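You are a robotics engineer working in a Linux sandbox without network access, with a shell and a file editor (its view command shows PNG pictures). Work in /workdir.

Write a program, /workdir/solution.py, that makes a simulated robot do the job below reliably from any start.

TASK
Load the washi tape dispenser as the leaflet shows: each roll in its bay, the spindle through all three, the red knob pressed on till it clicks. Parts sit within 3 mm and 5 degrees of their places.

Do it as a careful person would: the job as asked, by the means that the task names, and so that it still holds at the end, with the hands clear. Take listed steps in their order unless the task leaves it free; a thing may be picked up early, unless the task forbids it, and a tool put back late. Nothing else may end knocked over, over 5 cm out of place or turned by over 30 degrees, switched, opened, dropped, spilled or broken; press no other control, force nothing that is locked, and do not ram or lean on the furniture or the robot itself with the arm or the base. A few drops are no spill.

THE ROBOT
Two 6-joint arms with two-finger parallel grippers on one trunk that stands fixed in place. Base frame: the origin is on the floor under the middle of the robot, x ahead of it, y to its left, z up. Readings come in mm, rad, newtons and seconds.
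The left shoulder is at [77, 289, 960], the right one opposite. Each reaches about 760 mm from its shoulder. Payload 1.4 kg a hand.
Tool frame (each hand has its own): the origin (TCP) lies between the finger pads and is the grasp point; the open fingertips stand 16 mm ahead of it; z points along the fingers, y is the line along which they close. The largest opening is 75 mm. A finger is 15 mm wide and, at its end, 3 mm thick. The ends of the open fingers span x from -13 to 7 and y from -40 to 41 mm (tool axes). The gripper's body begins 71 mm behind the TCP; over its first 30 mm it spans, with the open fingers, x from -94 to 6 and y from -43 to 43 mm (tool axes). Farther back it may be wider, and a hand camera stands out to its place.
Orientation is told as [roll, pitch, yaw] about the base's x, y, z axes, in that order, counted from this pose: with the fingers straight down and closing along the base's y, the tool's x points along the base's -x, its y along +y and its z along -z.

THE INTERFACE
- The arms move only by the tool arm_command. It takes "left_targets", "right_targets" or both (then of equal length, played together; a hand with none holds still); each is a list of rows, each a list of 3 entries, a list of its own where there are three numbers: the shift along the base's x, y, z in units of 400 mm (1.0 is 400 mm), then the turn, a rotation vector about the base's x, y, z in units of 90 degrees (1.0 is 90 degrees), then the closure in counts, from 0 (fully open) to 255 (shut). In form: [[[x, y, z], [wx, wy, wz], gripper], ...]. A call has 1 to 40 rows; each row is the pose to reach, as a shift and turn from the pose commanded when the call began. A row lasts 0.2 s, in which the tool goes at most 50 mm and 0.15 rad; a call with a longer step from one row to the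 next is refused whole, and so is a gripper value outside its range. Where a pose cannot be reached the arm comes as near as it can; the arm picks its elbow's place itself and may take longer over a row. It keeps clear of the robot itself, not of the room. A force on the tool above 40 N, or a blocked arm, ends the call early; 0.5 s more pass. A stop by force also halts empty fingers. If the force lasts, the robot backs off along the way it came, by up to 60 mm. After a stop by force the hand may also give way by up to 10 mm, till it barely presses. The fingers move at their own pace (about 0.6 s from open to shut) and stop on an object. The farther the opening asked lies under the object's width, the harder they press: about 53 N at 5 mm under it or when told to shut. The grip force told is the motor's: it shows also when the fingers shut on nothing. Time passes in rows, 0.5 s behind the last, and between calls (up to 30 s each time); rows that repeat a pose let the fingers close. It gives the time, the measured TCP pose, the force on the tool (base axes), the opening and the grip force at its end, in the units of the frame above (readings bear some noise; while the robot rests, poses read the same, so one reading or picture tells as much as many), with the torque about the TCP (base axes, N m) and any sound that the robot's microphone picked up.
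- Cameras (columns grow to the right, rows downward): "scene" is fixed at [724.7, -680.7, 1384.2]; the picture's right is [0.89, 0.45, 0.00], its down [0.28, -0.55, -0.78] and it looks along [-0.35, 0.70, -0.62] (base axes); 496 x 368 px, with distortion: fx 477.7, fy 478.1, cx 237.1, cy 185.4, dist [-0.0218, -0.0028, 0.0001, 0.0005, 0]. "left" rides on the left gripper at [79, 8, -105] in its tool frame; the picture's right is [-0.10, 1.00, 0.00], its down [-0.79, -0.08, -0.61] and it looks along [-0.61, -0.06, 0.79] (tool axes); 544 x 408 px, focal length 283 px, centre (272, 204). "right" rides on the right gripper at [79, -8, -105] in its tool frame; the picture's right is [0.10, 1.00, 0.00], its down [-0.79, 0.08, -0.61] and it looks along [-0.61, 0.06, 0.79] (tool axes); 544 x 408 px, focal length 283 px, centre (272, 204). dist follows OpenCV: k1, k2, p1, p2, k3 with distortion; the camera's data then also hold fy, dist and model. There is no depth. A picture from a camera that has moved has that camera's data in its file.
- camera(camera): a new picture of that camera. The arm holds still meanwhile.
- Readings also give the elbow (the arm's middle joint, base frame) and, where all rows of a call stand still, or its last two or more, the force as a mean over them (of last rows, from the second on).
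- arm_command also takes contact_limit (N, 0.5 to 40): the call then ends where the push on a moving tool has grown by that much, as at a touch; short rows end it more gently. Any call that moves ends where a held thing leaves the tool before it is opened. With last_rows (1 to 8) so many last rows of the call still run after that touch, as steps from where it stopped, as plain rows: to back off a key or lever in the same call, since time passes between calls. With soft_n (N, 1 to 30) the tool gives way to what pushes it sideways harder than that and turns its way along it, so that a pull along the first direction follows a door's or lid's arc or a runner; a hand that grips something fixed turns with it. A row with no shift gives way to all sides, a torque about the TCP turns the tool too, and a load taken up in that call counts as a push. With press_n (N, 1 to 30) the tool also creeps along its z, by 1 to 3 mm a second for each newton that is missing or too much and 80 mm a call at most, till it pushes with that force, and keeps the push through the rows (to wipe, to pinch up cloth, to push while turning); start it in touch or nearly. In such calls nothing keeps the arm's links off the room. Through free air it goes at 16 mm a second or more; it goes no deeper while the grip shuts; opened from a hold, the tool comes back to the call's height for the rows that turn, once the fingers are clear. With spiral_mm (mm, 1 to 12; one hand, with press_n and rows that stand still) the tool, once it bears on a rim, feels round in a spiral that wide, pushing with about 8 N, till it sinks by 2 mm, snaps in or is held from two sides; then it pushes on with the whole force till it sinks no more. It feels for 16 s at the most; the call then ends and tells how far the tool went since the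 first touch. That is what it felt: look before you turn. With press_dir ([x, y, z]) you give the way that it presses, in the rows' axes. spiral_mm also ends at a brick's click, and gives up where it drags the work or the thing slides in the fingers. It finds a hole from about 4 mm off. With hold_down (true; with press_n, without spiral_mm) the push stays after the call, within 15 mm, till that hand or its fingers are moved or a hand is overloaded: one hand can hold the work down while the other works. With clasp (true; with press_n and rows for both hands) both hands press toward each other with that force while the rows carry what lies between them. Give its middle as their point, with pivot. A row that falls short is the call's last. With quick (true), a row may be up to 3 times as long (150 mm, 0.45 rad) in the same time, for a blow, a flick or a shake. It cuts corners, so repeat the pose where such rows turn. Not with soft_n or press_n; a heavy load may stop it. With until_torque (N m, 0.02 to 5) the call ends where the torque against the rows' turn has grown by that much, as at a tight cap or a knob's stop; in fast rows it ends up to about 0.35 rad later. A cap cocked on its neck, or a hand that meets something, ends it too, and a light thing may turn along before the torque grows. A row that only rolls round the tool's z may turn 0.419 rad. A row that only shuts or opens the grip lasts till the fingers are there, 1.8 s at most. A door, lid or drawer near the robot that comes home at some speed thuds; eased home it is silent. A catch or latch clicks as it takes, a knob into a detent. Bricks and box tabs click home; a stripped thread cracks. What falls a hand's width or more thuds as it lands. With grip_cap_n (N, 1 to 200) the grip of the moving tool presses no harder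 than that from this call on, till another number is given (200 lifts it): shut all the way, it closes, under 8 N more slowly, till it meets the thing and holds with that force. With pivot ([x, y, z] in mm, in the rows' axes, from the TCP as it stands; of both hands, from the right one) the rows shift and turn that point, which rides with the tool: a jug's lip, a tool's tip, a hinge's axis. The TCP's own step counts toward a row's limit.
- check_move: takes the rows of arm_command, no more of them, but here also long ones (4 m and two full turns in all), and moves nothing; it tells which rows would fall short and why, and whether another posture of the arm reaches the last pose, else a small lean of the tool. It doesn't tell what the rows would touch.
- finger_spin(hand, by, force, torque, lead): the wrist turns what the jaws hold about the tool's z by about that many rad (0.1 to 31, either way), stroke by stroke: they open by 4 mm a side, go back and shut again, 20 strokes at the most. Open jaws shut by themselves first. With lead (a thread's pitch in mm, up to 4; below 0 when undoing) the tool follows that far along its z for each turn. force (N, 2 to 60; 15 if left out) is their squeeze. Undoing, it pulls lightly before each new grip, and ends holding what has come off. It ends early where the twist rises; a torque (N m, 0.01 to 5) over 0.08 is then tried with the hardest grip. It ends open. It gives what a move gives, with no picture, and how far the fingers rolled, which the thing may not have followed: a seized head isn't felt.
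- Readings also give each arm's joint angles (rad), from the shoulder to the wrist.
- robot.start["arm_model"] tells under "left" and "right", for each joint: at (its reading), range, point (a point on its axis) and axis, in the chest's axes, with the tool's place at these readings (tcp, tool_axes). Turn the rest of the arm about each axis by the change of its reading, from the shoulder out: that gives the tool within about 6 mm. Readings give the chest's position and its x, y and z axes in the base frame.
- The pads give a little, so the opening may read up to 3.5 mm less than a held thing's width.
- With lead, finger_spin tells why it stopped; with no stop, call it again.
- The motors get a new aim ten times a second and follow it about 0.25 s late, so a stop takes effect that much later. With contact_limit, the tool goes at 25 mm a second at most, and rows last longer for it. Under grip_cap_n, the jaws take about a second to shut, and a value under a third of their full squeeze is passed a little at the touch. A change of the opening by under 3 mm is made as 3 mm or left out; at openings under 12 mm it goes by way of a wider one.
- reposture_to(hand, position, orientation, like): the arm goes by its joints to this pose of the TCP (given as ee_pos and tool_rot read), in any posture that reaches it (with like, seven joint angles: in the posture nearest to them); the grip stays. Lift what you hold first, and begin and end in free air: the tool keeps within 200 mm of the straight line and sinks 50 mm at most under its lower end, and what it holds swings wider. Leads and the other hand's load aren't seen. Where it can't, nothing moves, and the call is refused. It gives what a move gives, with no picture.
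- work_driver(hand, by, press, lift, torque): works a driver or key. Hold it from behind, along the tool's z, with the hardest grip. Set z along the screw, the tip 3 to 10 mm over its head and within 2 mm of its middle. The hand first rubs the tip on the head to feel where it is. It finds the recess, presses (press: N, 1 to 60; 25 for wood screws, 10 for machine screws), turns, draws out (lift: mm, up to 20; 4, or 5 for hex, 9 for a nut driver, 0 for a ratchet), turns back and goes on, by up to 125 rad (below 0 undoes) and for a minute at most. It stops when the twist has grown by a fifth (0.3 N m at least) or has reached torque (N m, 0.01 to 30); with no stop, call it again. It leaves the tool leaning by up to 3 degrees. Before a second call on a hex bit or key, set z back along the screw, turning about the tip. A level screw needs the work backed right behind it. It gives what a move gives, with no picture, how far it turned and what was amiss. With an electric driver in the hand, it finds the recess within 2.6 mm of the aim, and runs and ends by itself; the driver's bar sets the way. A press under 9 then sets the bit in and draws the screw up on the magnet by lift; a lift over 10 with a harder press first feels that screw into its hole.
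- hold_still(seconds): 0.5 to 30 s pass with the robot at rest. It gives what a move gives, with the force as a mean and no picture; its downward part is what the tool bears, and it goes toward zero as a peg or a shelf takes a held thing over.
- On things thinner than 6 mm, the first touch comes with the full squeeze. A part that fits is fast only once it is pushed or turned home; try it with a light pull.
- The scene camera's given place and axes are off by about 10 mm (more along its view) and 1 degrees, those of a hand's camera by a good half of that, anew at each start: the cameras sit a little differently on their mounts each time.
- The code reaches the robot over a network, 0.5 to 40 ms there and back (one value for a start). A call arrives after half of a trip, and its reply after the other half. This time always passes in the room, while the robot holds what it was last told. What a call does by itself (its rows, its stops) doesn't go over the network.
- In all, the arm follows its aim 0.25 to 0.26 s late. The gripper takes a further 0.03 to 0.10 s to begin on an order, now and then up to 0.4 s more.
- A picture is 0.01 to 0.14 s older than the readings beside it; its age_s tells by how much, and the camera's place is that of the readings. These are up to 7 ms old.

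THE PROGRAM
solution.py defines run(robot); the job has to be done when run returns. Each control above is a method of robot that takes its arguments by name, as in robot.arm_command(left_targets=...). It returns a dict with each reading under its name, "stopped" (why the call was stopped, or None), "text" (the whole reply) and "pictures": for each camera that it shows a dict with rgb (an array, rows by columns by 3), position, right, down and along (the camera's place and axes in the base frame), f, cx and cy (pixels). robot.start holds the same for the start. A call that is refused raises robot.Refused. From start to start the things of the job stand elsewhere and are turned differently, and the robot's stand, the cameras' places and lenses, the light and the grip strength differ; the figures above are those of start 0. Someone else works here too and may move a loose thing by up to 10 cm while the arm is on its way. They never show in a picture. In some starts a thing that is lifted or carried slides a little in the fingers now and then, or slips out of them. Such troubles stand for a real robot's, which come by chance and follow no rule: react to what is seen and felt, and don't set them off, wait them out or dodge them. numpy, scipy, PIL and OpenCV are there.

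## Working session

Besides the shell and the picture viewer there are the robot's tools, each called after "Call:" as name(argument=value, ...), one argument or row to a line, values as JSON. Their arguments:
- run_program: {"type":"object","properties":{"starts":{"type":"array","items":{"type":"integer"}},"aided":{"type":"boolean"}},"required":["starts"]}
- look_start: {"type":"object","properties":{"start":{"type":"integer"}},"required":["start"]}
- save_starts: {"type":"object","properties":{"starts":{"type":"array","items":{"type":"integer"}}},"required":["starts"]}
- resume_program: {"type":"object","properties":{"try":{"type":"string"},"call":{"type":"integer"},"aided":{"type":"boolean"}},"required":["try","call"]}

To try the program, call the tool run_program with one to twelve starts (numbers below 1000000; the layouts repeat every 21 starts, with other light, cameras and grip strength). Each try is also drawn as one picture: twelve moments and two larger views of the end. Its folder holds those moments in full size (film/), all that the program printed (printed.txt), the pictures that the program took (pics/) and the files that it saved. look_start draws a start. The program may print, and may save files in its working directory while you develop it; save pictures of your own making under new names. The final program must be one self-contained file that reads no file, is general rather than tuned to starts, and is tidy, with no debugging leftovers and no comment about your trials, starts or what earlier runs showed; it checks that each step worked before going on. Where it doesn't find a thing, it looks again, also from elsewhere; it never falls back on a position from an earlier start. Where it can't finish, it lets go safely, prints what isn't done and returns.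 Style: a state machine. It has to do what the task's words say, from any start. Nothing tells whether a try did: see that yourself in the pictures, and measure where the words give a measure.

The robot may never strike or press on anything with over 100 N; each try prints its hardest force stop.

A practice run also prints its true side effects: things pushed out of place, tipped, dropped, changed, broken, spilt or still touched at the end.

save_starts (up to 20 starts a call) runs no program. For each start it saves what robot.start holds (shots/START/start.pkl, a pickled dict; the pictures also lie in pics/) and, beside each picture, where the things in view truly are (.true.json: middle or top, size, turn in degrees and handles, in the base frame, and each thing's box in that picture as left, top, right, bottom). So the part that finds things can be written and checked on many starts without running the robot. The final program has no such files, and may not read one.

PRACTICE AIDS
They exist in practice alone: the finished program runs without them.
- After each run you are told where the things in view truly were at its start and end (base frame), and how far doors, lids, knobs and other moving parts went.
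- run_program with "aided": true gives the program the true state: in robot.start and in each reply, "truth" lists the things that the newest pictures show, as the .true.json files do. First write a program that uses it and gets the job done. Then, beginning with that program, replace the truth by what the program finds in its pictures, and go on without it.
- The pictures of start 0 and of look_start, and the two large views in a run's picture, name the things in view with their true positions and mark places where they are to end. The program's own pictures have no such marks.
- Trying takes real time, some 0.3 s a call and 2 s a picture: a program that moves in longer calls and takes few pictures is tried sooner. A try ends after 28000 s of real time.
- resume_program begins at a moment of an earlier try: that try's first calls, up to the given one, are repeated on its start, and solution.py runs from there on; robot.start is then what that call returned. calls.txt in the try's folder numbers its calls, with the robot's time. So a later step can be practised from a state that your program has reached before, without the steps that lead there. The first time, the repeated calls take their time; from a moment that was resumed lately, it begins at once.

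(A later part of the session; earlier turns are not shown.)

View /workdir/v/a.png

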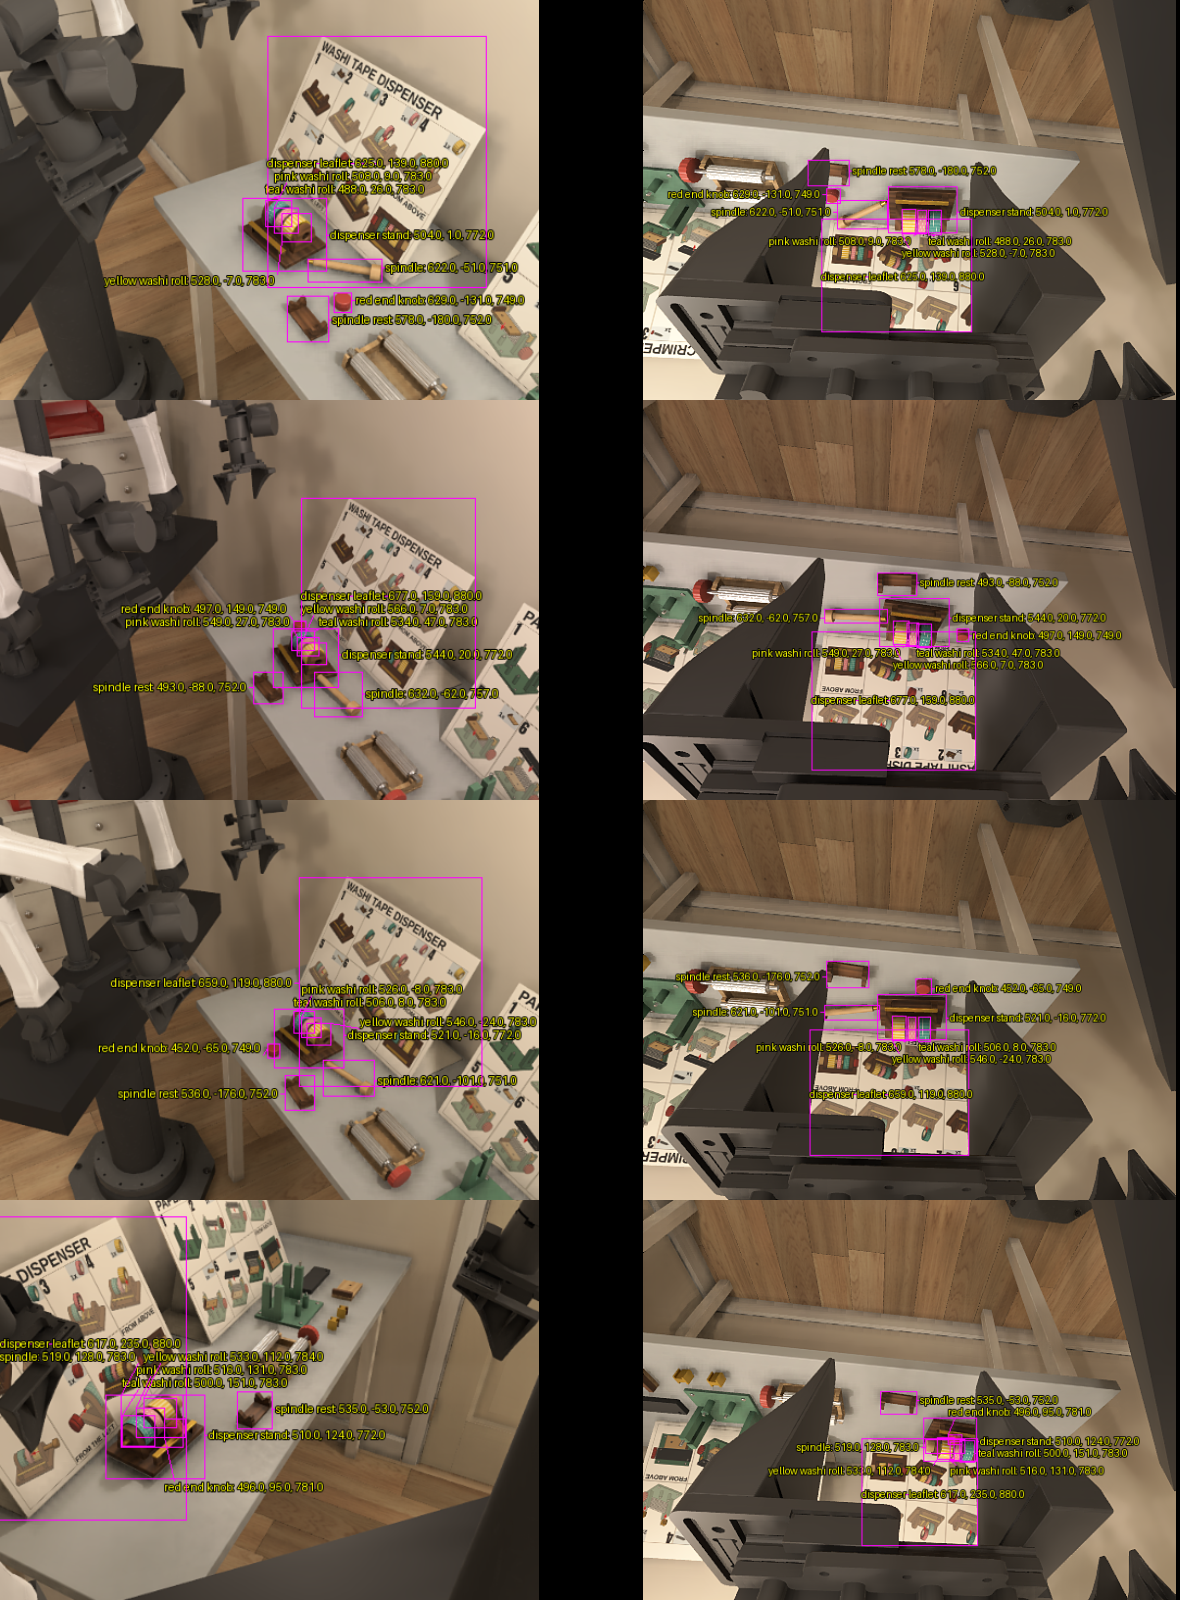

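```bash
cd /workdir; ls; wc -l src/*; cat build.sh; cat src/a_geom.py src/b_arm.py
```

```text
__pycache__
build.sh
dev
pics
runs
shots
solution.py
src
start0
v
   126 src/a_geom.py
   230 src/b_arm.py
   172 src/c_solid.py
   197 src/d_view.py
   130 src/e_world.py
   350 src/f_scene.py
   521 src/g_plan.py
   253 src/h_work.py
   330 src/i_job.py
  2309 total
#!/bin/bash
# build.sh [final | extra files]
cd /workdir
if [ "$1" = final ]; then cat src/*.py | grep -v '^ *#D ' > solution.py
else (cat src/*.py | sed 's/#D //'; cat dev/dbg.py "$@" dev/rec.py) > solution.py; fi
python -m py_compile solution.py && wc -l solution.py
from collections import Counter
from contextlib import suppress
from dataclasses import dataclass
from functools import cache

import cv2
import numpy as np
from scipy.sparse.csgraph import dijkstra
from scipy.spatial import ConvexHull
from scipy.spatial.distance import cdist
from scipy.spatial.transform import Rotation

DEG = np.pi / 180
HANDS = ("left", "right")
UP = np.array([0.0, 0.0, 1.0])
FINGERS_DOWN = np.diag([-1.0, 1.0, -1.0])


# ---------------------------------------------------------------- geometry

def unit(v):
    v = np.asarray(v, float)
    return v / (np.linalg.norm(v, axis=-1, keepdims=True) + 1e-12)


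def wrap(angle):
    return (angle + np.pi) % (2 * np.pi) - np.pi


def rot(vector):
    return cv2.Rodrigues(np.asarray(vector, float))[0]


def rotvec(R):
    return Rotation.from_matrix(R).as_rotvec()


def about(axis, angle):
    """Rotations about axis 0, 1 or 2; the angle may be an array."""
    angle = np.asarray(angle, float)
    i, j = (axis + 1) % 3, (axis + 2) % 3
    R = np.zeros(angle.shape + (3, 3))
    R[..., axis, axis] = 1
    R[..., i, i] = R[..., j, j] = np.cos(angle)
    R[..., j, i] = np.sin(angle)
    R[..., i, j] = -R[..., j, i]
    return R


def pose(R=np.eye(3), p=(0, 0, 0)):
    R, p = np.asarray(R, float), np.asarray(p, float)
    M = np.zeros(np.broadcast_shapes(R.shape[:-2], p.shape[:-1]) + (4, 4))
    M[..., :3, :3], M[..., :3, 3], M[..., 3, 3] = R, p, 1
    return M


def shift(x, y, z):
    return pose(p=(x, y, z))


def inv(M):
    Rt = np.swapaxes(M[..., :3, :3], -1, -2)
    return pose(Rt, -(Rt @ M[..., :3, 3:])[..., 0])


def apply(M, points):
    return np.asarray(points, float) @ np.swapaxes(M[..., :3, :3], -1, -2) + M[..., None, :3, 3]


def twist(d):
    return pose(rot(d[3:]), d[:3])


def untwist(M):
    return np.r_[M[:3, 3], rotvec(M[:3, :3])]


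def gap(A, B):
    """Distance and angle between two poses."""
    d = untwist(inv(A) @ B)
    return np.linalg.norm(d[:3]), np.linalg.norm(d[3:])


def heading(M):
    return np.arctan2(M[..., 1, 0], M[..., 0, 0])


def line(A, B, step, turn=0.1):
    """Poses on the straight way from A (left out) to B."""
    w, d = rotvec(B[:3, :3] @ A[:3, :3].T), B[:3, 3] - A[:3, 3]
    n = max(1, int(np.ceil(max(np.linalg.norm(d) / step, np.linalg.norm(w) / turn))))
    return np.array([pose(rot(w * t) @ A[:3, :3], A[:3, 3] + d * t) for t in np.arange(1, n + 1) / n])


def circle(radius, n, first=0.0, last=None):
    t = np.linspace(first, first + 2 * np.pi if last is None else last, n, endpoint=last is not None)
    return radius * np.c_[np.cos(t), np.sin(t)]


def circling(A, B, radius, nod, turns=2):
    """Poses from A to B that circle round the straight way, while their x nods round it too."""
    t = np.arange(1, 12 * turns + 1) / (12 * turns)
    rounds = np.sqrt(np.sin(np.pi * t).clip(min=0))[:, None] * np.tile(circle(1, 12), (turns, 1))
    return [A @ twist(untwist(inv(A) @ B) * k) @ twist([0, *radius * c, 0, *nod * c]) for k, c in zip(t, rounds)]


def above(tool, height):
    """The tool's pose lifted as steeply as it can be without a shift across the fingers."""
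    return pose(p=height * unit(UP - tool[..., :3, 1] * tool[..., 2:3, 1])) @ tool


def between(at, marks, rows):
    """Rows of numbers, interpolated."""
    return np.array([np.interp(at, marks, column) for column in np.transpose(rows)]).T


def spun(M, y):
    """The pose turned about its x till its y lies as near as it can to this direction."""
    z = unit(np.cross(M[:3, 0], y))
    return pose(np.c_[M[:3, 0], np.cross(z, M[:3, 0]), z], M[:3, 3])


def hand_turn(azimuth, tilt, roll=0.0):
    """Tool rotation whose camera faces `azimuth`. A positive tilt lowers the camera's side of the
    hand, a negative one the far side; roll leans the hand about the level line along `azimuth`."""
    return about(2, azimuth) @ about(0, roll) @ about(1, -np.asarray(tilt, float)) @ FINGERS_DOWN


# ---------------------------------------------------------------- arms

ROW = 0.2                                   # seconds
FAST, SLOW, GENTLE = 130.0, 45.0, 14.0      # mm/s


def closure_for(width):
    return int(round(255 * (1 - np.clip(width, 0, 75) / 75)))


class Stopped(Exception):
    """A move ended early."""


class Barred(Stopped):
    """The robot left part of a move out, to keep clear of itself."""


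class Arm:
    """Kinematics of one arm, its estimated errors and what its joints' friction has shown."""

    JOINTS = [0, 1, 3, 4, 5, 6]
    FRICTION = np.array([3.5, 12.5, 10.5, 10, 6, 5]) * 1e-3     # half the dead band, rad
    STIFFNESS = np.array([80, 80, 80, 10, 10, 10]) * 1e3        # N mm/rad
    WORKSPACE = shift(500, 0, 750)

    def __init__(self, start, hand):
        model = start["arm_model"][hand]
        self.hand, self.side = hand, 1 if hand == "left" else -1
        chest = pose(np.array(start["chest axes"]).T, start["chest position"])
        point = apply(chest, np.array(model["point"])[self.JOINTS])
        tcp = apply(chest, [model["tcp"]])[0]
        self.limits = np.array(model["range"])[self.JOINTS]
        at = np.array(model["at"])[self.JOINTS]
        self.base = np.r_[point[0, :2], point[1, 2]]
        plane = (point - self.base) @ about(2, -self.side * at[0])
        self.shoulder = plane[1, 0]
        self.upper = np.linalg.norm(plane[2] - plane[1])
        fore = (plane[3] - plane[2]) @ about(1, at[1] + at[2])
        self.fore, self.bend = np.hypot(fore[0], fore[2]), np.arctan2(fore[0], fore[2])
        along = about(1, at[1:4].sum() - np.pi)[:, 2]
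        self.neck = (plane[3] - plane[4]) @ along
        wrist = point[3] - about(2, -self.side * at[0]) @ along * self.neck
        self.offset = np.array(model["tool_axes"]) @ chest[:3, :3].T @ (tcp - wrist)

        self.error = np.zeros(18)                           # joint zeros, base, tool
        self.friction, self.bias = self.FRICTION, np.zeros(6)   # half width and middle of the dead band
        self.push, self.push_point = np.zeros(3), np.zeros(3)   # force in the base's axes, at a point of the tool
        self.closure = 0
        self.moves_since_stop = np.inf
        self.read(start)
        self.aim = self.q.copy()
        self.mount = self.given_mount = inv(self.reading) @ picture_pose(start["pictures"][hand])

    def read(self, reply):
        h = self.hand
        R = Rotation.from_euler("xyz", reply[h + "_tool_rot"]).as_matrix() @ FINGERS_DOWN
        self.reading = pose(R, reply[h + "_ee_pos"])
        self.q = self.motor_joints(self.reading)
        self.width = reply[h + "_gripper_width"]
        self.force = np.array(reply[h + "_wrist_force"])

    def links(self, q):
        """Elbow, both ends of the forearm, wrist, the motor that stands out from it, and the tool's pose."""
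        q = np.asarray(q)
        yaw, pitch = about(2, -self.side * q[..., 0]), q[..., 1:4].sum(-1) - np.pi

        def leaning(angle):
            return (yaw @ about(1, angle))[..., 2]
        elbow = self.base + yaw[..., 0] * self.shoulder + leaning(q[..., 1]) * self.upper
        end = elbow + leaning(q[..., 1] + q[..., 2] + self.bend) * self.fore
        heel = end - leaning(q[..., 1] + q[..., 2]) * self.fore * np.cos(self.bend)
        wrist = end - leaning(pitch) * self.neck
        R = yaw @ about(1, pitch)
        motor = wrist + 58 * R[..., 0]
        R = R @ about(0, self.side * (q[..., 4] - np.pi / 2)) @ about(2, self.side * q[..., 5]) @ FINGERS_DOWN
        return elbow, heel, end, wrist, motor, pose(R, wrist + R @ self.offset)

    def motor_pose(self, q):
        return self.links(q)[-1]

    def motor_joints(self, M):
        """Joint angles for tool poses as the motors tell them; beyond reach the elbow is out of range."""
        wrist = M[..., :3, 3] - M[..., :3, :3] @ self.offset - self.base
        yaw = np.arctan2(wrist[..., 1], wrist[..., 0])
        R = about(2, -yaw) @ M[..., :3, :3] @ FINGERS_DOWN
        pitch = np.arctan2(R[..., 0, 2], R[..., 2, 2])
        x = np.hypot(wrist[..., 0], wrist[..., 1]) - self.shoulder + self.neck * np.sin(pitch)
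        z = wrist[..., 2] + self.neck * np.cos(pitch)
        c = (x * x + z * z - self.upper ** 2 - self.fore ** 2) / (2 * self.upper * self.fore)
        knee = np.arccos(np.clip(c, -1, 1))
        q2 = np.arctan2(x, z) - np.arctan2(self.fore * np.sin(knee), self.upper + self.fore * np.cos(knee))
        q3 = knee - self.bend - np.maximum(c - 1, 0)
        q5 = np.pi / 2 - self.side * np.arcsin(np.clip(R[..., 1, 2], -1, 1))
        q6 = self.side * np.arctan2(R[..., 1, 0], R[..., 1, 1])
        return np.stack([-self.side * yaw, q2, q3, wrap(pitch + np.pi - q2 - q3), q5, q6], -1)

    def frames(self, error):
        return self.WORKSPACE @ twist(error[6:12]) @ inv(self.WORKSPACE), twist(error[12:])

    def tool(self, q=None, error=None):
        """Where the hand truly is at these motor angles."""
        error = self.error if error is None else error
        base, tip = self.frames(error)
        return base @ self.motor_pose((self.q if q is None else q) + error[:6]) @ tip

    def limbs(self, q):
        """Frames at the end of the forearm and at the wrist, with x along it and toward the motor."""
        heel, end, wrist, motor = apply(self.frames(self.error)[0], self.links(q + self.error[:6])[1:5])
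        y = about(2, -self.side * q[0])[:, 1]
        return [spun(pose(np.c_[unit(b - a), y, y], a), y) for a, b in ((end, heel), (wrist, motor))]

    def joints(self, M):
        base, tip = self.frames(self.error)
        return self.motor_joints(inv(base) @ M @ inv(tip)) - self.error[:6]

    def room(self, q):
        """How far the joints keep from their limits and from the outstretched arm, in rad."""
        low = np.maximum(self.limits[:, 0], [-9, -9, 0.55, -9, 0.3, -9])
        high = np.minimum(self.limits[:, 1], [9, 9, 9, 9, np.pi - 0.3, 9])
        return np.minimum(q - low, high - q).min(-1)

    def strain(self, q, push, point):
        """How far the commands have to lead the joints for this point of the tool to push with this force."""
        places = apply(self.motor_pose(q[..., None, :] + 1e-5 * np.eye(7, 6)), [point])[..., 0, :]
        work = (places * push[..., None, :]).sum(-1)
        return (work[..., :6] - work[..., 6:]) / 1e-5 / self.STIFFNESS

    def timed(self, path):
        """The path from the present posture on, and the length up to each of its points in mm."""
        path = np.vstack([self.q, path])
        steps = np.maximum(np.linalg.norm(np.diff(self.motor_pose(path)[:, :3, 3], axis=0), axis=1),
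                           170 * np.abs(np.diff(path, axis=0)).max(1))
        return path, np.r_[0, np.cumsum(steps + 1e-6)]

    def aims(self, path, push):
        """Commands that make the joints follow the path. Each leads its joint by the dead band, and the
        last lies in the middle of the band, where the joint stops creeping. Also tells how each last moved."""
        at, way, out = self.q, np.zeros(6), []
        for q, force in zip(path, np.linspace(self.push, push, len(path) + 1)[1:]):
            moves = np.abs(q - at) > 5e-4
            way, at = np.where(moves, np.sign(q - at), way), np.where(moves, q, at)
            rest = at + self.bias + (self.strain(at, force, self.push_point) if force.any() else 0)
            out.append(rest + way * self.friction)
        self.push = push
        return out + [out[-1]] * 2 + [rest], way

    def learn(self, goal, way, far):
        """Note how far from their goal the joints came to rest. After a stop, that tells where the command is."""
        wanted = self.motor_pose(goal)
        if self.moves_since_stop < 4 and far:
            self.moves_since_stop += 1
            off = np.r_[(self.reading - wanted)[:3, 3], untwist(inv(wanted) @ self.reading)[3:]] / self.moves_since_stop
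            self.aim = self.motor_joints(shift(*off[:3]) @ self.motor_pose(self.aim) @ pose(rot(off[3:])))
        elif gap(self.reading, wanted)[0] < 12:
            miss = (goal - self.q).clip(-0.02, 0.02) * np.abs(way)
            self.bias = self.bias + miss * 0.3
            self.friction = np.clip(self.friction + way * miss * (0.1 if far else 0.2), 0.5 * self.FRICTION, 1.6 * self.FRICTION)


class Body:
    """Moves the arms by their joints."""

    def __init__(self, robot):
        self.robot = robot
        self.arms = self.left, self.right = [Arm(robot.start, h) for h in HANDS]
        self.heard = ""

    def send(self, aims):
        """Play joint commands, given for one arm or both."""
        count = max(map(len, aims.values()))
        aims = {arm: np.array([arm.aim, *aims.get(arm, [arm.aim] * count)]) for arm in self.arms}
        steps = np.max([[max(d / 45, w / 0.135) for d, w in map(gap, M[:-1], M[1:])]
                        for M in (arm.motor_pose(a) for arm, a in aims.items())], 0)
        times = np.concatenate([i + np.arange(1, n + 1) / n for i, n in enumerate(steps.astype(int) + 1)])
        for first in range(0, len(times), 40):
            rows, ends = {}, {}
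            for arm, a in aims.items():
                q = between(times[first:first + 40], np.arange(len(a)), a)
                M, now = arm.motor_pose(q), arm.motor_pose(arm.aim)
                shifts, turns = (M[:, :3, 3] - now[:3, 3]) / 400, rotvec(M[:, :3, :3] @ now[:3, :3].T) / (np.pi / 2)
                rows[arm.hand + "_targets"] = [[s, w, arm.closure] for s, w in zip(shifts.tolist(), turns.tolist())]
                ends[arm] = q[-1]
            reply = self.take_in(self.robot.arm_command(**rows))
            stop = reply["stopped"] or next((row for row in reply["text"].splitlines() if "out of reach" in row), None)
            if stop:
                self.take_in(self.robot.hold_still(seconds=1))
                for arm in self.arms:
                    arm.aim, arm.push, arm.moves_since_stop = arm.q, np.zeros(3), 0
                raise (Stopped if reply["stopped"] else Barred)(stop)
            for arm in self.arms:
                arm.aim = ends[arm]

    def take_in(self, reply):
        self.heard += "".join(row for row in reply["text"].splitlines() if row.startswith("heard"))
        for arm in self.arms:
            arm.read(reply)
        return reply

    def follow(self, paths, speed, pushes=None, rows=1, free=True):
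        """Take one arm or both along paths of joint angles, at this mean speed in mm/s. The force
        that a hand pushes with changes evenly to its new value. Only free moves are learnt from."""
        timed = {arm: arm.timed(path) for arm, path in paths.items()}
        for arm, (_, length) in timed.items():
            arm.bias = arm.bias * np.exp(-free * length[-1] / 50)       # it holds only near where it was learnt
        rows = max(rows, int(max(length[-1] for _, length in timed.values()) / speed / ROW) + 1)
        t = np.arange(1, rows + 1) / rows
        share = t - 0.1 * np.sin(2 * np.pi * t)
        plans = {arm: arm.aims(between(share * length[-1], length, path), (pushes or {}).get(arm, arm.push))
                 for arm, (path, length) in timed.items()}
        self.send({arm: aims for arm, (aims, _) in plans.items()})
        for arm, (path, length) in timed.items():
            #D LOG.append(('follow',arm.hand,path[0],path[-1],arm.q,plans[arm][1],arm.bias.copy(),arm.friction.copy(),length[-1],speed,free,arm.push))
            if free:
                arm.learn(path[-1], plans[arm][1], length[-1] > 15)

    def bear(self, pushes):
        """Change the forces that the hands push with, where they are."""
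        self.follow({arm: [arm.q] for arm in pushes}, GENTLE, pushes, rows=5, free=False)

    def surge(self, gain):
        """Have both hands push so many times harder for a moment."""
        pulse = (gain - 1) * np.array([0.5, 1, 1, 0.5, 0])
        self.send({arm: arm.aim + np.outer(pulse, arm.strain(arm.q, arm.push, arm.push_point)) for arm in self.arms})

    def set_fingers(self, arm, width):
        arm.closure = closure_for(width)
        self.send({arm: [arm.aim] * 2})
```

```bash
cd /workdir; cat src/g_plan.py
```

```text
# ---------------------------------------------------------------- planning

LENGTHS = {"knob": KNOB_LENGTH, "spindle": HEAD_LENGTH, **{name: ROLLS[name][0] for name in ROLLS}}
WIDTHS = {"stand": OUTER - INNER, "knob": 2 * KNOB_RADIUS, "spindle": 2 * HEAD_RADIUS,
          **dict.fromkeys(ROLLS, 2 * ROLL_RADIUS)}          # between the pads
OPENING = 15.0                              # more than that, as the fingers come and go
HOVER = 60.0
CLUTTER_HEIGHT = 44.0
TRUNK = (168, 872), (130, 1030)             # front and top of the two blocks that the robot's body keeps within
PRESS = 24.0                                # N, that the knob may take
TRAVEL = SHAFT_LENGTH + PIN_LENGTH + 8      # of the spindle, from before the stand to its place
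THREADED = {"spindle": 14.0, "knob": 6.0}   # so far short of its seat a part stays in place without a hand
TIGHT, BARE, FAIR, GOOD = -0.6, 0.1, 0.6, 1.2       # ease of a pose; see Space.ease_at


def grip(name, azimuth, tilt):
    """The tool's pose in a part's frame: the pads lie on its diameter and stay behind its leading face."""
    R, middle = hand_turn(azimuth * DEG, tilt * DEG), np.array([0, 0, 8.0])
    pad = (np.array([[-6, 0, 15], [7, 0, 16], [7, 0, -8], [-25, 0, -8]]) - middle) @ R.T
    lead = pad[:2 if name in ROLLS else 4, 0].max()
    return pose(R, [LENGTHS[name] / 2 - (1.5 if name == "spindle" else 3) - lead, 0, 0] - R @ middle)


def loading_grips(name):
    """The grips by which a part can be put into the stand."""
    ways = {"spindle": [(180, -12), (180, 0), (180, -25), (0, 42), (180, 12), (0, 52)], "knob": [(0, 58), (0, 63), (0, 42)]}
    return [grip(name, *way) for way in ways.get(name, [(0, 58), (0, 63), (0, 45), (0, 30)])]


def shifting_grips(name):
    """The grips by which a thing can be moved about on the table."""
    if name == "stand":
        return [shift(k * (INNER + OUTER) / 2, 5, 50) @ pose(hand_turn(side * np.pi / 2, tilt * DEG)) @ shift(0, 0, -6)
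                for k in (-1, 1) for side in (-1, 1) for tilt in (0, 15, 30, 45)]
    if name == "spindle":
        return [grip(name, 180, 0), grip(name, 0, 0), grip(name, 0, 30)]
    grips = [grip(name, 0, tilt) for tilt in (90, 105, 120, 128, 135, 75, 60, 45, 20, 0)]
    return grips + [HALF_TURN @ G for G in grips if name == "knob"]


def laying_poses(name):
    """The ways to lay a thing down, the best first. A knob that lies hole up is turned over by way of its side."""
    ways = resting_poses(name)
    return [np.array(ways[k]) for k in {"spindle": [1], "knob": [0, 2]}.get(name, [0])]


def spins(name, step=10, most=180):
    """Turns of a part about its axis, which change nothing."""
    return pose(about(0, [0.0] if name == "stand" else np.arange(-most, most + (most < 180), step) * DEG))


def hand_spheres(width):
    """Centres, radii and the clearance wanted of spheres that stand for the hand."""
    rows, half = [], width / 2
    table = np.array([[*front, *back, thick] for front, back, thick in FINGER])
    for level in (0, 0.3, 0.65, 1, 1.6, 2.2, 2.7, 3.2):
        fx, fz, bx, bz, thick = (np.interp(level, range(len(table)), column) for column in table.T)
        rows += [(fx + t * (bx - fx), k * (half + y), fz + t * (bz - fz), 0, 2 + level)
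                 for t in np.linspace(0, 1, 2 + int(level + 0.7)) for k in (-1, 1) for y in (0, thick)]
    rows += [(x, y, -67, 6, 7) for x in (1, -29, -59, -89) for y in np.linspace(-half - 29, half + 29, 6)]
    rows += [(x, y, -86, 15, 8) for x in (-8, -44, -80) for y in (-29, 0, 29)]
    rows += [(-44, 0, -120, 35, 10), (-44, 0, -150, 35, 10), (-78, 0, -115, 20, 8)]
    rows += [(84, 0, -112, 21, 7), (55, 0, -120, 12, 7), (25, 0, -125, 12, 7)]      # the camera on its bracket
    return np.array(rows, float)


@dataclass
class Move:
    """A way to take a thing and bring it somewhere."""
    ease: float
    arm: Arm
    thing: Thing
    grip: np.ndarray                        # the tool in the thing's frame
    spin: np.ndarray                        # the turn of that frame, which changes nothing, as it is taken
    end: np.ndarray                         # that frame as it is let go
    loads: bool = False                     # whether `end` is in the stand's frame, or else on the table


@dataclass
class Route:
    path: np.ndarray                        # joint angles
    cost: float
    ease: float                             # the least on the way
    safe: bool


def farness(places, M):
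    """How far places on the table are from one, in mm; a turn counts too."""
    return np.linalg.norm((places - M)[..., :2, [0, 3]] * [60, 1], axis=(-2, -1))


def easiest(moves):
    return max(moves, key=lambda move: move.ease, default=None)


class Space(Scene):
    """Judges poses of the arms, and finds routes and viewpoints."""

    def __init__(self, arms):
        super().__init__(arms)
        self.shyness = 0.0                  # more room for the robot's own parts, once it has asked for that
        self.rest = None                    # pose of the spindle's rest
        self.rest_solid = Solid().block((-36, 36), (-17, 17), (0, REST_HEIGHT + 1), 0)

    def note_rest(self):
        """The rest is wherever the spindle is seen lying on it."""
        spindle = self.things["spindle"]
        if spindle in self.known() and not spindle.handled and spindle.origin[2, 3] > REST_HEIGHT - 4:
            M = self.pose(spindle)
            self.rest = pose(about(2, heading(M)), [*apply(M, [[50.5, 0, 0]])[0, :2], self.table])

    def other(self, arm):
        return self.arms[arm is self.arms[0]]

    def held(self, arm):
        return next((t for t in self.known() if t.parent is arm), None)

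    def spheres(self, arm, q, width, load=None):
        """Centres of the spheres of an arm at these joint angles, their radii and the clearance wanted."""
        rows = hand_spheres(width)
        if load is not None:
            edges = load.solid.edges[:, :3]
            points = apply(load.origin, edges[::len(edges) // 90 + 1])
            rows = np.vstack([rows, np.c_[points, np.tile([0, 6], (len(points), 1))]])
        elbow, heel, end, wrist, motor, M = arm.links(q + arm.error[:6])
        limb = [wrist, motor, elbow] + [end + (heel - end) * t for t in (0, 0.25, 0.5, 0.75, 1)]
        centres = np.concatenate([apply(M, rows[:, :3]), np.stack(limb, -2)], -2)
        return apply(arm.frames(arm.error)[0], centres), np.r_[rows[:, 3], [42] * 8], np.r_[rows[:, 4], [12] * 8]

    def distance(self, points, poses):
        """From the points to the room and to the things, which `poses` may leave out or put elsewhere.
        There is no room under a thing, since hands come from above."""
        height = points[..., 2] - self.table
        trunk = np.min([np.maximum(points[..., 0] - front, points[..., 2] - top) for front, top in TRUNK], 0)
        out = np.minimum(height, trunk - self.shyness)
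        if self.leaflet:
            out = np.minimum(out, self.before_leaflet(points) - 10)
            clutter = np.maximum(look_up(self.open, points) - 6, height - CLUTTER_HEIGHT)
            out = np.minimum(out, np.maximum(clutter, 0.12 * clutter))      # its outline is only roughly known
        bodies = [(t.solid, poses[t] if t in poses else self.pose(t), 0 if t is self.stand else 1.5) for t in self.known()]
        for solid, M, margin in bodies + [(self.rest_solid, self.rest, 1)]:
            if M is not None:
                low = height < M[2, 3] - self.table + 140
                raised = np.maximum(points[low], [-np.inf, -np.inf, min(M[2, 3], self.table + REST_HEIGHT)])
                out[low] = np.minimum(out[low], solid.distance(apply(inv(M), raised)) - margin)
        return out

    def ease_at(self, arm, q, width, poses, load=None, beside=None):
        """How well an arm keeps from its limits and from obstacles: 0 is touching, 1 is the
        clearance wanted, and more than 2 isn't told. `beside` holds postures of the other arm."""
        ease = (arm.room(q) / 0.12).clip(max=2)
        chosen = ease > TIGHT
        if chosen.any():
            centres, radii, wanted = self.spheres(arm, q[chosen], width, load)
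            free = (self.distance(centres, poses) - radii) / wanted
            free[:, wanted < 3] += 0.4
            if beside is not None:
                other = self.other(arm)
                theirs, sizes, _ = self.spheres(other, np.array(beside), other.width, self.held(other))
                some, others = ((r > 0) | (np.arange(len(r)) % 5 == 0) for r in (radii, sizes))
                theirs, sizes = theirs[:, others].reshape(-1, 3), np.tile(sizes[others], len(beside))
                apart = np.array([(cdist(c, theirs) - sizes).min(1) for c in centres[:, some]])
                free[:, some] = np.minimum(free[:, some], (apart - radii[some] - 12 - self.shyness) / 15)
            ease[chosen] = np.minimum(ease[chosen], free.min(1))
        return ease

    def ease_now(self, arm):
        return self.ease_at(arm, arm.q[None], arm.width, {}, None, [self.other(arm).q])[0]

    def ease(self, arm, tools, width, poses, beside=None):
        """The same for tool poses that are come at from above. Level fingers are preferred."""
        flat = tools.reshape(-1, 4, 4)
        q = arm.joints(flat)
        reach = arm.room(arm.joints(np.array([flat, above(flat, HOVER), shift(0, 0, HOVER) @ flat]))).min(0)
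        ease = reach / 0.12
        chosen = ease > TIGHT
        ease[chosen] = np.minimum(ease[chosen], self.ease_at(arm, q[chosen], width, poses, None, beside))
        return (ease + 0.15 * reach.clip(0, 0.7) - 0.6 * flat[:, 2, 1] ** 2).reshape(tools.shape[:-2])

    def parked(self, arm):
        """Out of the other arm's way, with the table in view."""
        places = [(290 - k, arm.side * (300 - k), 1000) for k in (0, 20, 40, 60)]
        q = arm.joints(pose(hand_turn(-arm.side * 45 * DEG, 15 * DEG), places))
        return q[self.ease_at(arm, q, 75, {}).clip(max=1.8).argmax()]

    def aside(self, arm):
        """Low over the table on the arm's own side, for a hand that holds something."""
        load, spots = self.held(arm), GRID[::8, ::8][np.minimum(self.inland, self.open)[::8, ::8] > 40]
        turns = about(2, np.arange(-90, 91, 30) * DEG) @ arm.tool()[:3, :3]
        tools = pose(turns[:, None], np.c_[spots, np.full(len(spots), self.table + 125)]).reshape(-1, 4, 4)
        q = arm.joints(tools)
        ease = self.ease_at(arm, q, arm.width, {load: None}, load).clip(max=1.8)
        return q[np.argmax(ease + arm.side * tools[:, 1, 3].clip(-200, 200) / 400 - 0.2 * np.abs(q - arm.q).max(1))]

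    def route(self, arm, goal, width, beside):
        """The best way to these joint angles, while the other arm is in the posture `beside`."""
        load, other = self.held(arm), self.other(arm)
        nodes = [self.parked(arm), arm.joints(pose(hand_turn(-arm.side * 25 * DEG, 10 * DEG), (360, arm.side * 90, 900)))]
        for q in (arm.q, goal, (arm.q + goal) / 2):
            M = arm.tool(q)
            home, away = (unit([*d[:2], 0]) for d in (arm.base - M[:3, 3], M[:3, 3] - other.tool(beside)[:3, 3]))
            steps = [30 * UP, 70 * UP, 130 * UP, 30 * UP + 60 * home, 90 * UP + 110 * home, 35 * UP + 60 * away,
                     15 * UP - 60 * M[:3, 2]]
            nodes += list(arm.joints(pose(p=steps) @ M))
        nodes = np.array([arm.q, goal] + [q for q in nodes if arm.room(q) > 0.03])
        poses = {t: None for t in self.known() if load and load in (t, t.parent)}

        def leg(a, b):
            length = np.linalg.norm((b - a) * [500, 400, 350, 200, 180, 100]) + 1
            q = np.linspace(a, b, int(length / 18) + 3)
            ease = self.ease_at(arm, q, width, poses, load, [beside])
            toll = 1 + 10 * (1.8 - ease).clip(min=0) ** 2 + 300 * (ease < 0.3)
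            if load:
                toll += 2 * (look_up(self.inland, arm.tool(q)[:, :3, 3]) < 25)
            return length * toll.mean() + 15, ease.min(), toll.max()
        cost, least, toll = leg(arm.q, goal)
        if toll < 1.5:
            return Route([goal], cost, least, True)
        legs = np.zeros((len(nodes), len(nodes), 3))
        for i, j in zip(*np.triu_indices(len(nodes), 1)):
            legs[i, j] = legs[j, i] = leg(nodes[i], nodes[j])
        before, way = dijkstra(legs[..., 0], indices=1, return_predecessors=True)[1], [0]
        while way[-1] != 1:
            way.append(before[way[-1]])
        costs, eases, _ = legs[way[:-1], way[1:]].T
        ends = [self.ease_at(arm, q[None], width, poses, load, b)[0] for q, b in ((arm.q, [beside]), (goal, None))]
        return Route(nodes[way[1:]], costs.sum(), eases.min(), eases.min() > min(0.4, *ends) - 0.15)

    def viewpoint(self, arm, target, toward, weights, beside=None, things=()):
        """Joint angles for a look at the origin of the frame `target`, as nearly from the direction `toward`
        as the weights of its axes ask, with these things in sight while the other arm works `beside`."""
        other = self.other(arm)
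        beside = [other.q] if beside is None else beside
        turns = np.array([hand_turn(*np.array([az, tilt, roll]) * DEG) for az in range(-135, 136, 15)
                          for tilt in range(-20, 61, 10) for roll in (-45, -22, 0, 22, 45)])
        tools = np.concatenate([pose(turns, target[:3, 3] - turns[..., 2] * far) for far in (65, 100, 150, 220)])
        q = arm.joints(tools)
        eyes = (tools @ arm.mount)[:, :3, 3]
        rays = apply(inv(target), eyes)
        far = np.linalg.norm(rays, axis=1)
        score = -((rays / far[:, None] - unit(toward)) ** 2) @ weights - far / 250 - 0.12 * np.abs(q - arm.q).max(1)
        order = [i for i in np.argsort(-score) if arm.room(q[i]) > 0.12][:1500]
        ease = self.ease_at(arm, q[order], 75, {}, None, [other.q, *beside])
        score[order] += 0.6 * ease.clip(max=1.8)
        order = sorted(np.array(order)[ease > 1.1], key=lambda i: -score[i])[:60]
        hand, covers = hand_solid(round(other.width)), inv(other.tool(beside[-1]))
        points = [apply(M, t.solid.edges[::len(t.solid.edges) // 60 + 1, :3]) for t, M in things]
        for i in order:
            for p in points:
                score[i] -= 1.5 * hand.hides(apply(covers, eyes[i:i + 1])[0], apply(covers, p), 2).mean()
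        barred = []
        for i in sorted(order, key=lambda i: -score[i]):
            if len(barred) < 5 and all(np.abs(q[i] - p).max() > 0.4 for p in barred):
                if self.route(arm, q[i], 75, other.q).ease > min(FAIR + 0.2, self.ease_now(arm) - 0.1):
                    return q[i]
                barred.append(q[i])
        return arm.q


class Planner(Space):
    """Chooses grips, and places for the stand and for parts that lie badly. Where a method
    takes `poses`, it reckons with things at these poses, or away where they are None."""

    def taking(self, arm, thing, G, M, poses, beside=None):
        """Best ease of holding a thing at M by this grip, and the spin of the thing's frame for it."""
< truncated 9 characters >urns = spins(thing.name)
        if thing.name in ROLLS:
            turns = np.concatenate([turns, HALF_TURN @ turns])
        tools = M[..., None, :, :] @ (turns @ G)
        ease = self.ease(arm, tools, WIDTHS[thing.name] + OPENING, {**poses, thing: None}, beside)
        return ease.max(-1), turns[ease.argmax(-1)]

    def loading(self, arm, thing, G, stand, poses):
        """Best ease of loading a part by this grip, and the part's pose in the stand's frame for it."""
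        name = thing.name
        ends = np.concatenate([seat @ spins(name, *((6, 6) if name in ROLLS else (10, 60))) for seat in seats(name)])
        width, poses = WIDTHS[name] + 8, {**poses, thing: None, self.stand: None}
        if name in ROLLS:
            stages = [shift(0, 0, 3) @ ends]
        else:
            stages = [ends @ shift(-back, 0, 0) for back in ((0, TRAVEL / 2, TRAVEL) if name == "spindle" else (0, 30))]
        tools = stand[..., None, :, :] @ (np.array(stages) @ G)[:, None]
        ease = self.ease(arm, tools, width, poses).min(0)
        if name not in ROLLS:
            q = arm.joints(tools[0])
            q += arm.strain(q, PRESS * arm.side * stand[..., None, :3, 0], inv(G)[:3, 3])
            ease = np.minimum(ease, 0.5 + arm.room(q) / 0.12)
        rows = hand_spheres(width)
        own = (self.stand.solid.distance(apply(stages[0] @ G, rows[:, :3])) - rows[:, 3]) / rows[:, 4]
        spin = np.arccos(np.abs(ends[:, 2, 2]).clip(max=1))
        ease = np.minimum(ease, 1.2 + 1.5 * own.min(1)) - (1.5 if name in ROLLS else 0.2) * spin
        crossing = arm.side * ends[:, 0, 0] < 0     # from the other arm's side, it hides the part from that
        ease = np.where(crossing, np.minimum(ease, 0.3 * ease), ease)
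        return ease.max(-1).reshape(stand.shape[:-2]), ends[ease.argmax(-1)].reshape(stand.shape)

    def hands_for(self, thing):
        return {"spindle": self.arms[1:], "knob": self.arms[:1]}.get(thing.name, self.arms)

    def where(self, thing, poses):
        return poses[thing] if thing in poses else self.pose(thing)

    def loose(self):
        """The parts that lie on the table, in their order."""
        return [t for t in self.known() if t is not self.stand and t.parent is None]

    def in_stand(self, thing):
        return inv(self.pose(self.stand)) @ self.pose(thing)

    def misfit(self, part):
        """How far a part is from its seat, and the angle of its axis with the seat's."""
        M = min((inv(seat) @ self.in_stand(part) for seat in seats(part.name)), key=lambda M: -M[0, 0])
        return np.linalg.norm(M[:3, 3]), np.arccos(min(M[0, 0], 1))

    def shortfall(self, part):
        """How far the spindle or the knob has yet to go along the stand's axis; infinite if it is off that."""
        M = inv(seats(part.name)[0]) @ self.in_stand(part)
        return -M[0, 3] if np.linalg.norm(M[1:3, 3]) < 8 and M[0, 0] > 0.98 else np.inf

    def threaded(self, part):
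        """Whether the spindle is in the stand's bore, or the knob on its pin, if only part of the way."""
        return part.name not in ROLLS and self.shortfall(part) < PIN_LENGTH + SHAFT_LENGTH * (part.name == "spindle")

    def loaded(self, part):
        if part.parent is not self.stand or part not in self.known():
            return False
        if part.name in ROLLS:
            return (np.array(self.misfit(part)) < (4, 9 * DEG)).all()
        return self.shortfall(part) < THREADED[part.name]

    def strays(self):
        """The parts that have fallen onto the stand."""
        return [t for t in self.known() if t.parent is self.stand and not self.loaded(t) and not self.threaded(t)]

    def can_load(self, move):
        """Whether the held part can be loaded as it lies in the fingers, where the stand is now."""
        G = inv(spun(move.thing.origin, inv(move.grip)[:3, 1]))
        return self.loading(move.arm, move.thing, G, self.pose(self.stand), {})[0] > -0.3

    def direct(self, thing, poses):
        """The easiest way to take a part as it lies and load it."""
        moves = []
        for arm in self.hands_for(thing):
            for rank, G in enumerate(loading_grips(thing.name)):
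                ease, spin = self.taking(arm, thing, G, self.where(thing, poses), poses)
                then, end = self.loading(arm, thing, G, self.where(self.stand, poses), poses) if ease > -1 else (-1, None)
                ease = min(ease, then) + 0.1 * max(ease, then) - 0.08 * rank
                moves.append(Move(ease, arm, thing, G, spin, end, True))
        return easiest(moves)

    def regrip(self, part, beside=None):
        """The easiest grip on the spindle or the knob when it is on the stand's axis already."""
        (arm,), moves = self.hands_for(part), []
        for rank, G in enumerate(loading_grips(part.name)):
            ease, spin = self.taking(arm, part, G, self.pose(part), {self.stand: None}, beside)
            end = spun(seats(part.name)[0], (self.in_stand(part) @ spin)[:3, 1])
            moves.append(Move(ease - 0.08 * rank, arm, part, G, spin, end, True))
        return easiest(moves)

    def prospect(self, poses):
        """Zero if all parts can be loaded one after the other with ease, else less. A bad way into the
        stand counts most, since it doesn't help to lay the part elsewhere."""
        poses, stand, total = dict(poses), self.where(self.stand, poses), 0
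        for part in (t for t in self.loose() if self.where(t, poses) is not None):
            ease = way_in = self.direct(part, poses).ease
            if ease < GOOD + 0.3 and part.name != "spindle":
                way_in = max(self.loading(arm, part, G, stand, dict.fromkeys(self.loose()))[0]
                             for arm in self.hands_for(part) for G in loading_grips(part.name))
            total -= sum(0.3 * np.clip(GOOD + 0.3 - e, 0, 1.5) + (e < FAIR) for e in (ease, way_in, way_in))
            poses[part] = None
        return total

    def free_places(self, thing, M, poses):
        """Places on the table for a thing that is turned like one of the poses M."""
        spots = GRID[::5, ::5].reshape(-1, 2)
        spots = spots[(look_up(self.inland, spots) > (52 if thing is self.stand else 42)) & (look_up(self.open, spots) > 40)]
        places = (pose(p=np.c_[spots, np.full(len(spots), self.table)])[:, None] @ M).reshape(-1, 4, 4)
        return places[self.room_round(thing, places, poses) > 9]

    def room_round(self, thing, places, poses):
        if thing is self.stand:
            points = apply(places, [(x, y, 0) for x in range(-66, 67, 33) for y in range(-48, 49, 24)])
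        else:
            points = apply(places, thing.solid.edges[::len(thing.solid.edges) // 40 + 1, :3])
        points[..., 2] = self.table + 13
        return np.minimum(self.distance(points, {**poses, thing: None}), look_up(self.inland, points) + 5).min(1)

    def stand_goal(self):
        """The best place to work at, the parts that lie there, and what it is worth."""
        left, right = self.arms
        spindle, knob, now = self.things["spindle"], self.things["knob"], self.pose(self.stand)
        away, gone = {t: None for t in self.loose() if t is not spindle}, {t: None for t in self.loose()}
        places = self.free_places(self.stand, pose(about(2, np.arange(-110, -29, 10) * DEG)), away)
        grips = loading_grips("spindle")
        if spindle in gone:
            eases = [self.taking(right, spindle, G, self.pose(spindle), {**gone, self.stand: None})[0] for G in grips]
            grips = [G for G, ease in zip(grips, eases) if ease >= min(FAIR, max(eases))]
        work = np.minimum(np.max([self.loading(right, spindle, G, places, gone)[0] for G in grips], 0),
                          self.loading(left, knob, loading_grips("knob")[0], places, gone)[0]).clip(max=1.7)
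        carry = np.max([np.minimum(self.taking(arm, self.stand, G, now, gone)[0],
                                   self.taking(arm, self.stand, G, places, gone)[0])
                        for arm in self.arms for G in shifting_grips("stand")], 0)
        lying = np.array([self.room_round(self.stand, places, {**gone, t: self.pose(t)}) < 9 for t in away])
        lying = lying.reshape(len(away), len(places)).T
        worth = (2 * work + 0.6 * carry.clip(0, GOOD) - lying.sum(1)
                 - np.linalg.norm(places[:, :2, 3] - now[:2, 3], axis=1) / 500)
        goals = []
        for i in np.argsort(-worth)[:40]:
            blockers = [t for t, there in zip(away, lying[i]) if there]
            poses = {self.stand: places[i], **dict.fromkeys(blockers)}
            goals.append((worth[i] + self.prospect(poses), places[i], blockers))
        return max(goals, key=lambda goal: goal[0])

    def stand_move(self, goal):
        """Bring the stand to the goal, or to a place from which other grips can do so."""
        places = self.free_places(self.stand, pose(about(2, np.arange(0, 360, 15) * DEG)), {})
        places = np.concatenate([[self.pose(self.stand), goal], places])
        ways = [(arm, G) for arm in self.arms for G in shifting_grips("stand")]
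        ease = np.array([self.taking(arm, self.stand, G, places, {})[0] for arm, G in ways]).clip(max=1.7)
        detour = sum(farness(places, M) for M in places[:2]) / 600
        worth = np.where(np.arange(len(places)) == 1, 9.0, -9.0)
        for _ in range(2):
            onward = np.minimum(ease, worth).max(1, keepdims=True)
            worth = np.maximum(worth, np.minimum(ease, onward).max(0) - 0.4 - detour)
        worth[0] = -9
        total = np.minimum(np.minimum(ease[:, :1], ease), worth) - 0.002 * np.arange(len(ways))[:, None] % 0.008
        k, i = np.unravel_index(total.argmax(), total.shape)
        return Move(min(ease[k, 0], ease[k, i]), ways[k][0], self.stand, ways[k][1], np.eye(4), places[i])

    def carrying(self, part, places):
        """For each of these places, the easiest move that brings the part there."""
        moves = [Move(-9, None, part, None, None, place) for place in places]
        for arm in self.arms:
            for G in shifting_grips(part.name):
                ease, spin = self.taking(arm, part, G, self.pose(part), {})
                if ease > TIGHT:
                    for i, (then, turn) in enumerate(zip(*self.taking(arm, part, G, places, {}))):
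                        moves[i] = easiest([moves[i], Move(min(ease, then, 1.7), arm, part, G, spin, places[i] @ turn)])
        return [move for move in moves if move.ease > TIGHT]

    def shifts_of(self, part, poses):
        """The most promising ways to lay a part down elsewhere, each with its prospect."""
        moves = []
        for ways in laying_poses(part.name):
            places = self.free_places(part, ways, {})
            places = places[self.room_round(part, places, poses) > 9]
            if len(places) and not any(move.ease > BARE for move in moves):
                moves += self.carrying(part, np.random.default_rng(0).permutation(places)[:400])
        if not moves:
            return []
        ends = np.array([move.end for move in moves])
        again = np.max([self.taking(arm, part, G, ends, poses)[0]
                        for arm in self.hands_for(part) for G in loading_grips(part.name)[::2]], 0)
        worth = (np.array([move.ease for move in moves]) + again.clip(0, 1.7)
                 + look_up(self.inland, ends[:, :3, 3]).clip(max=70) / 100 - farness(ends, self.pose(part)) / 600)
        out = []
        for i in np.argsort(-worth):
            if len(out) < 12 and all(farness(ends[i], move.end) > 35 for _, move in out):
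                risk = np.less(moves[i].ease, (BARE, FAIR)).sum()
                out.append((worth[i] / 3 - risk + self.prospect({**poses, part: ends[i]}), moves[i]))
        return out

    def best_shift(self, parts, poses):
        options = [option for part in parts for option in self.shifts_of(part, poses)]
        return max(options, key=lambda option: option[0], default=(0, None))[1]

    def laying(self, move, source):
        """The move changed so that it lays the held thing down near its goal on the table, or else near its source."""
        arm, thing, wanted = move.arm, move.thing, move.end
        ways = np.concatenate(laying_poses(thing.name))
        if move.loads:
            wanted = pose(about(2, heading(self.pose(thing))), [*source, self.table]) @ ways[0]
        places = np.concatenate([[wanted], self.free_places(thing, ways, {})])
        ease, spin = self.taking(arm, thing, move.grip, places, {})
        ease[0] -= 9 * (self.room_round(thing, places[:1], {})[0] < 5)
        i = np.argmax(ease.clip(max=GOOD) - farness(places, wanted) / 300)
        return Move(ease[i], arm, thing, move.grip, move.spin, places[i] @ spin[i])

    def unsettled(self):
        """Whether the stand is empty and at a place where some part can't be loaded well."""
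        held = {t: None for t in self.known() if isinstance(t.parent, Arm)}
        return not any(t.parent is self.stand for t in self.known()) and self.prospect(held) < -2

    def resettling(self):
        """A move that brings the empty stand nearer to a good place to work at, if that is worth while."""
        now = self.prospect({})
        if now > -0.45:
            return None
        _, goal, blockers = self.stand_goal()
        #D say('goal',goal[:2,3],round(heading(goal)/DEG),[b.name for b in blockers],'now %.1f'%now,'then %.1f'%self.prospect({self.stand: goal, **dict.fromkeys(blockers)}))
        if self.prospect({self.stand: goal, **dict.fromkeys(blockers)}) - 0.3 * len(blockers) < now + 0.4:
            return None
        if blockers:
            return self.best_shift(blockers[:1], {self.stand: goal, **dict.fromkeys(blockers[1:])})
        return self.stand_move(goal)

    def next_move(self, part, shifts):
        """The next move toward loading this part; `shifts` counts how often each thing has been moved."""
        inside = [t for t in self.known() if t.parent is self.stand]
        if part in inside and self.threaded(part):
            return self.regrip(part)
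        if part.name in ROLLS and any(map(self.threaded, inside)):
            return None
        move = None
        if inside:
            move = self.best_shift(self.strays(), {})
        elif shifts.total() < 8:
            move = self.resettling()
        if move and move.ease > BARE:
            return move
        move = self.direct(part, {})
        if move.ease < (BARE if part.name == "spindle" else FAIR):
            others = [t for t in self.loose() if t is not part and t.name != "spindle"]
            helping = [t for t in others if self.direct(part, {t: None}).ease > move.ease + 0.2]
            other = self.best_shift([t for t in (part, *helping) if shifts[t] < 4], {})
            if other and min(other.ease, self.direct(part, {other.thing: other.end}).ease) > move.ease + 0.1:
                move = other
            elif other and move.ease < TIGHT:
                move = other
        return move if move.ease > TIGHT else None
```

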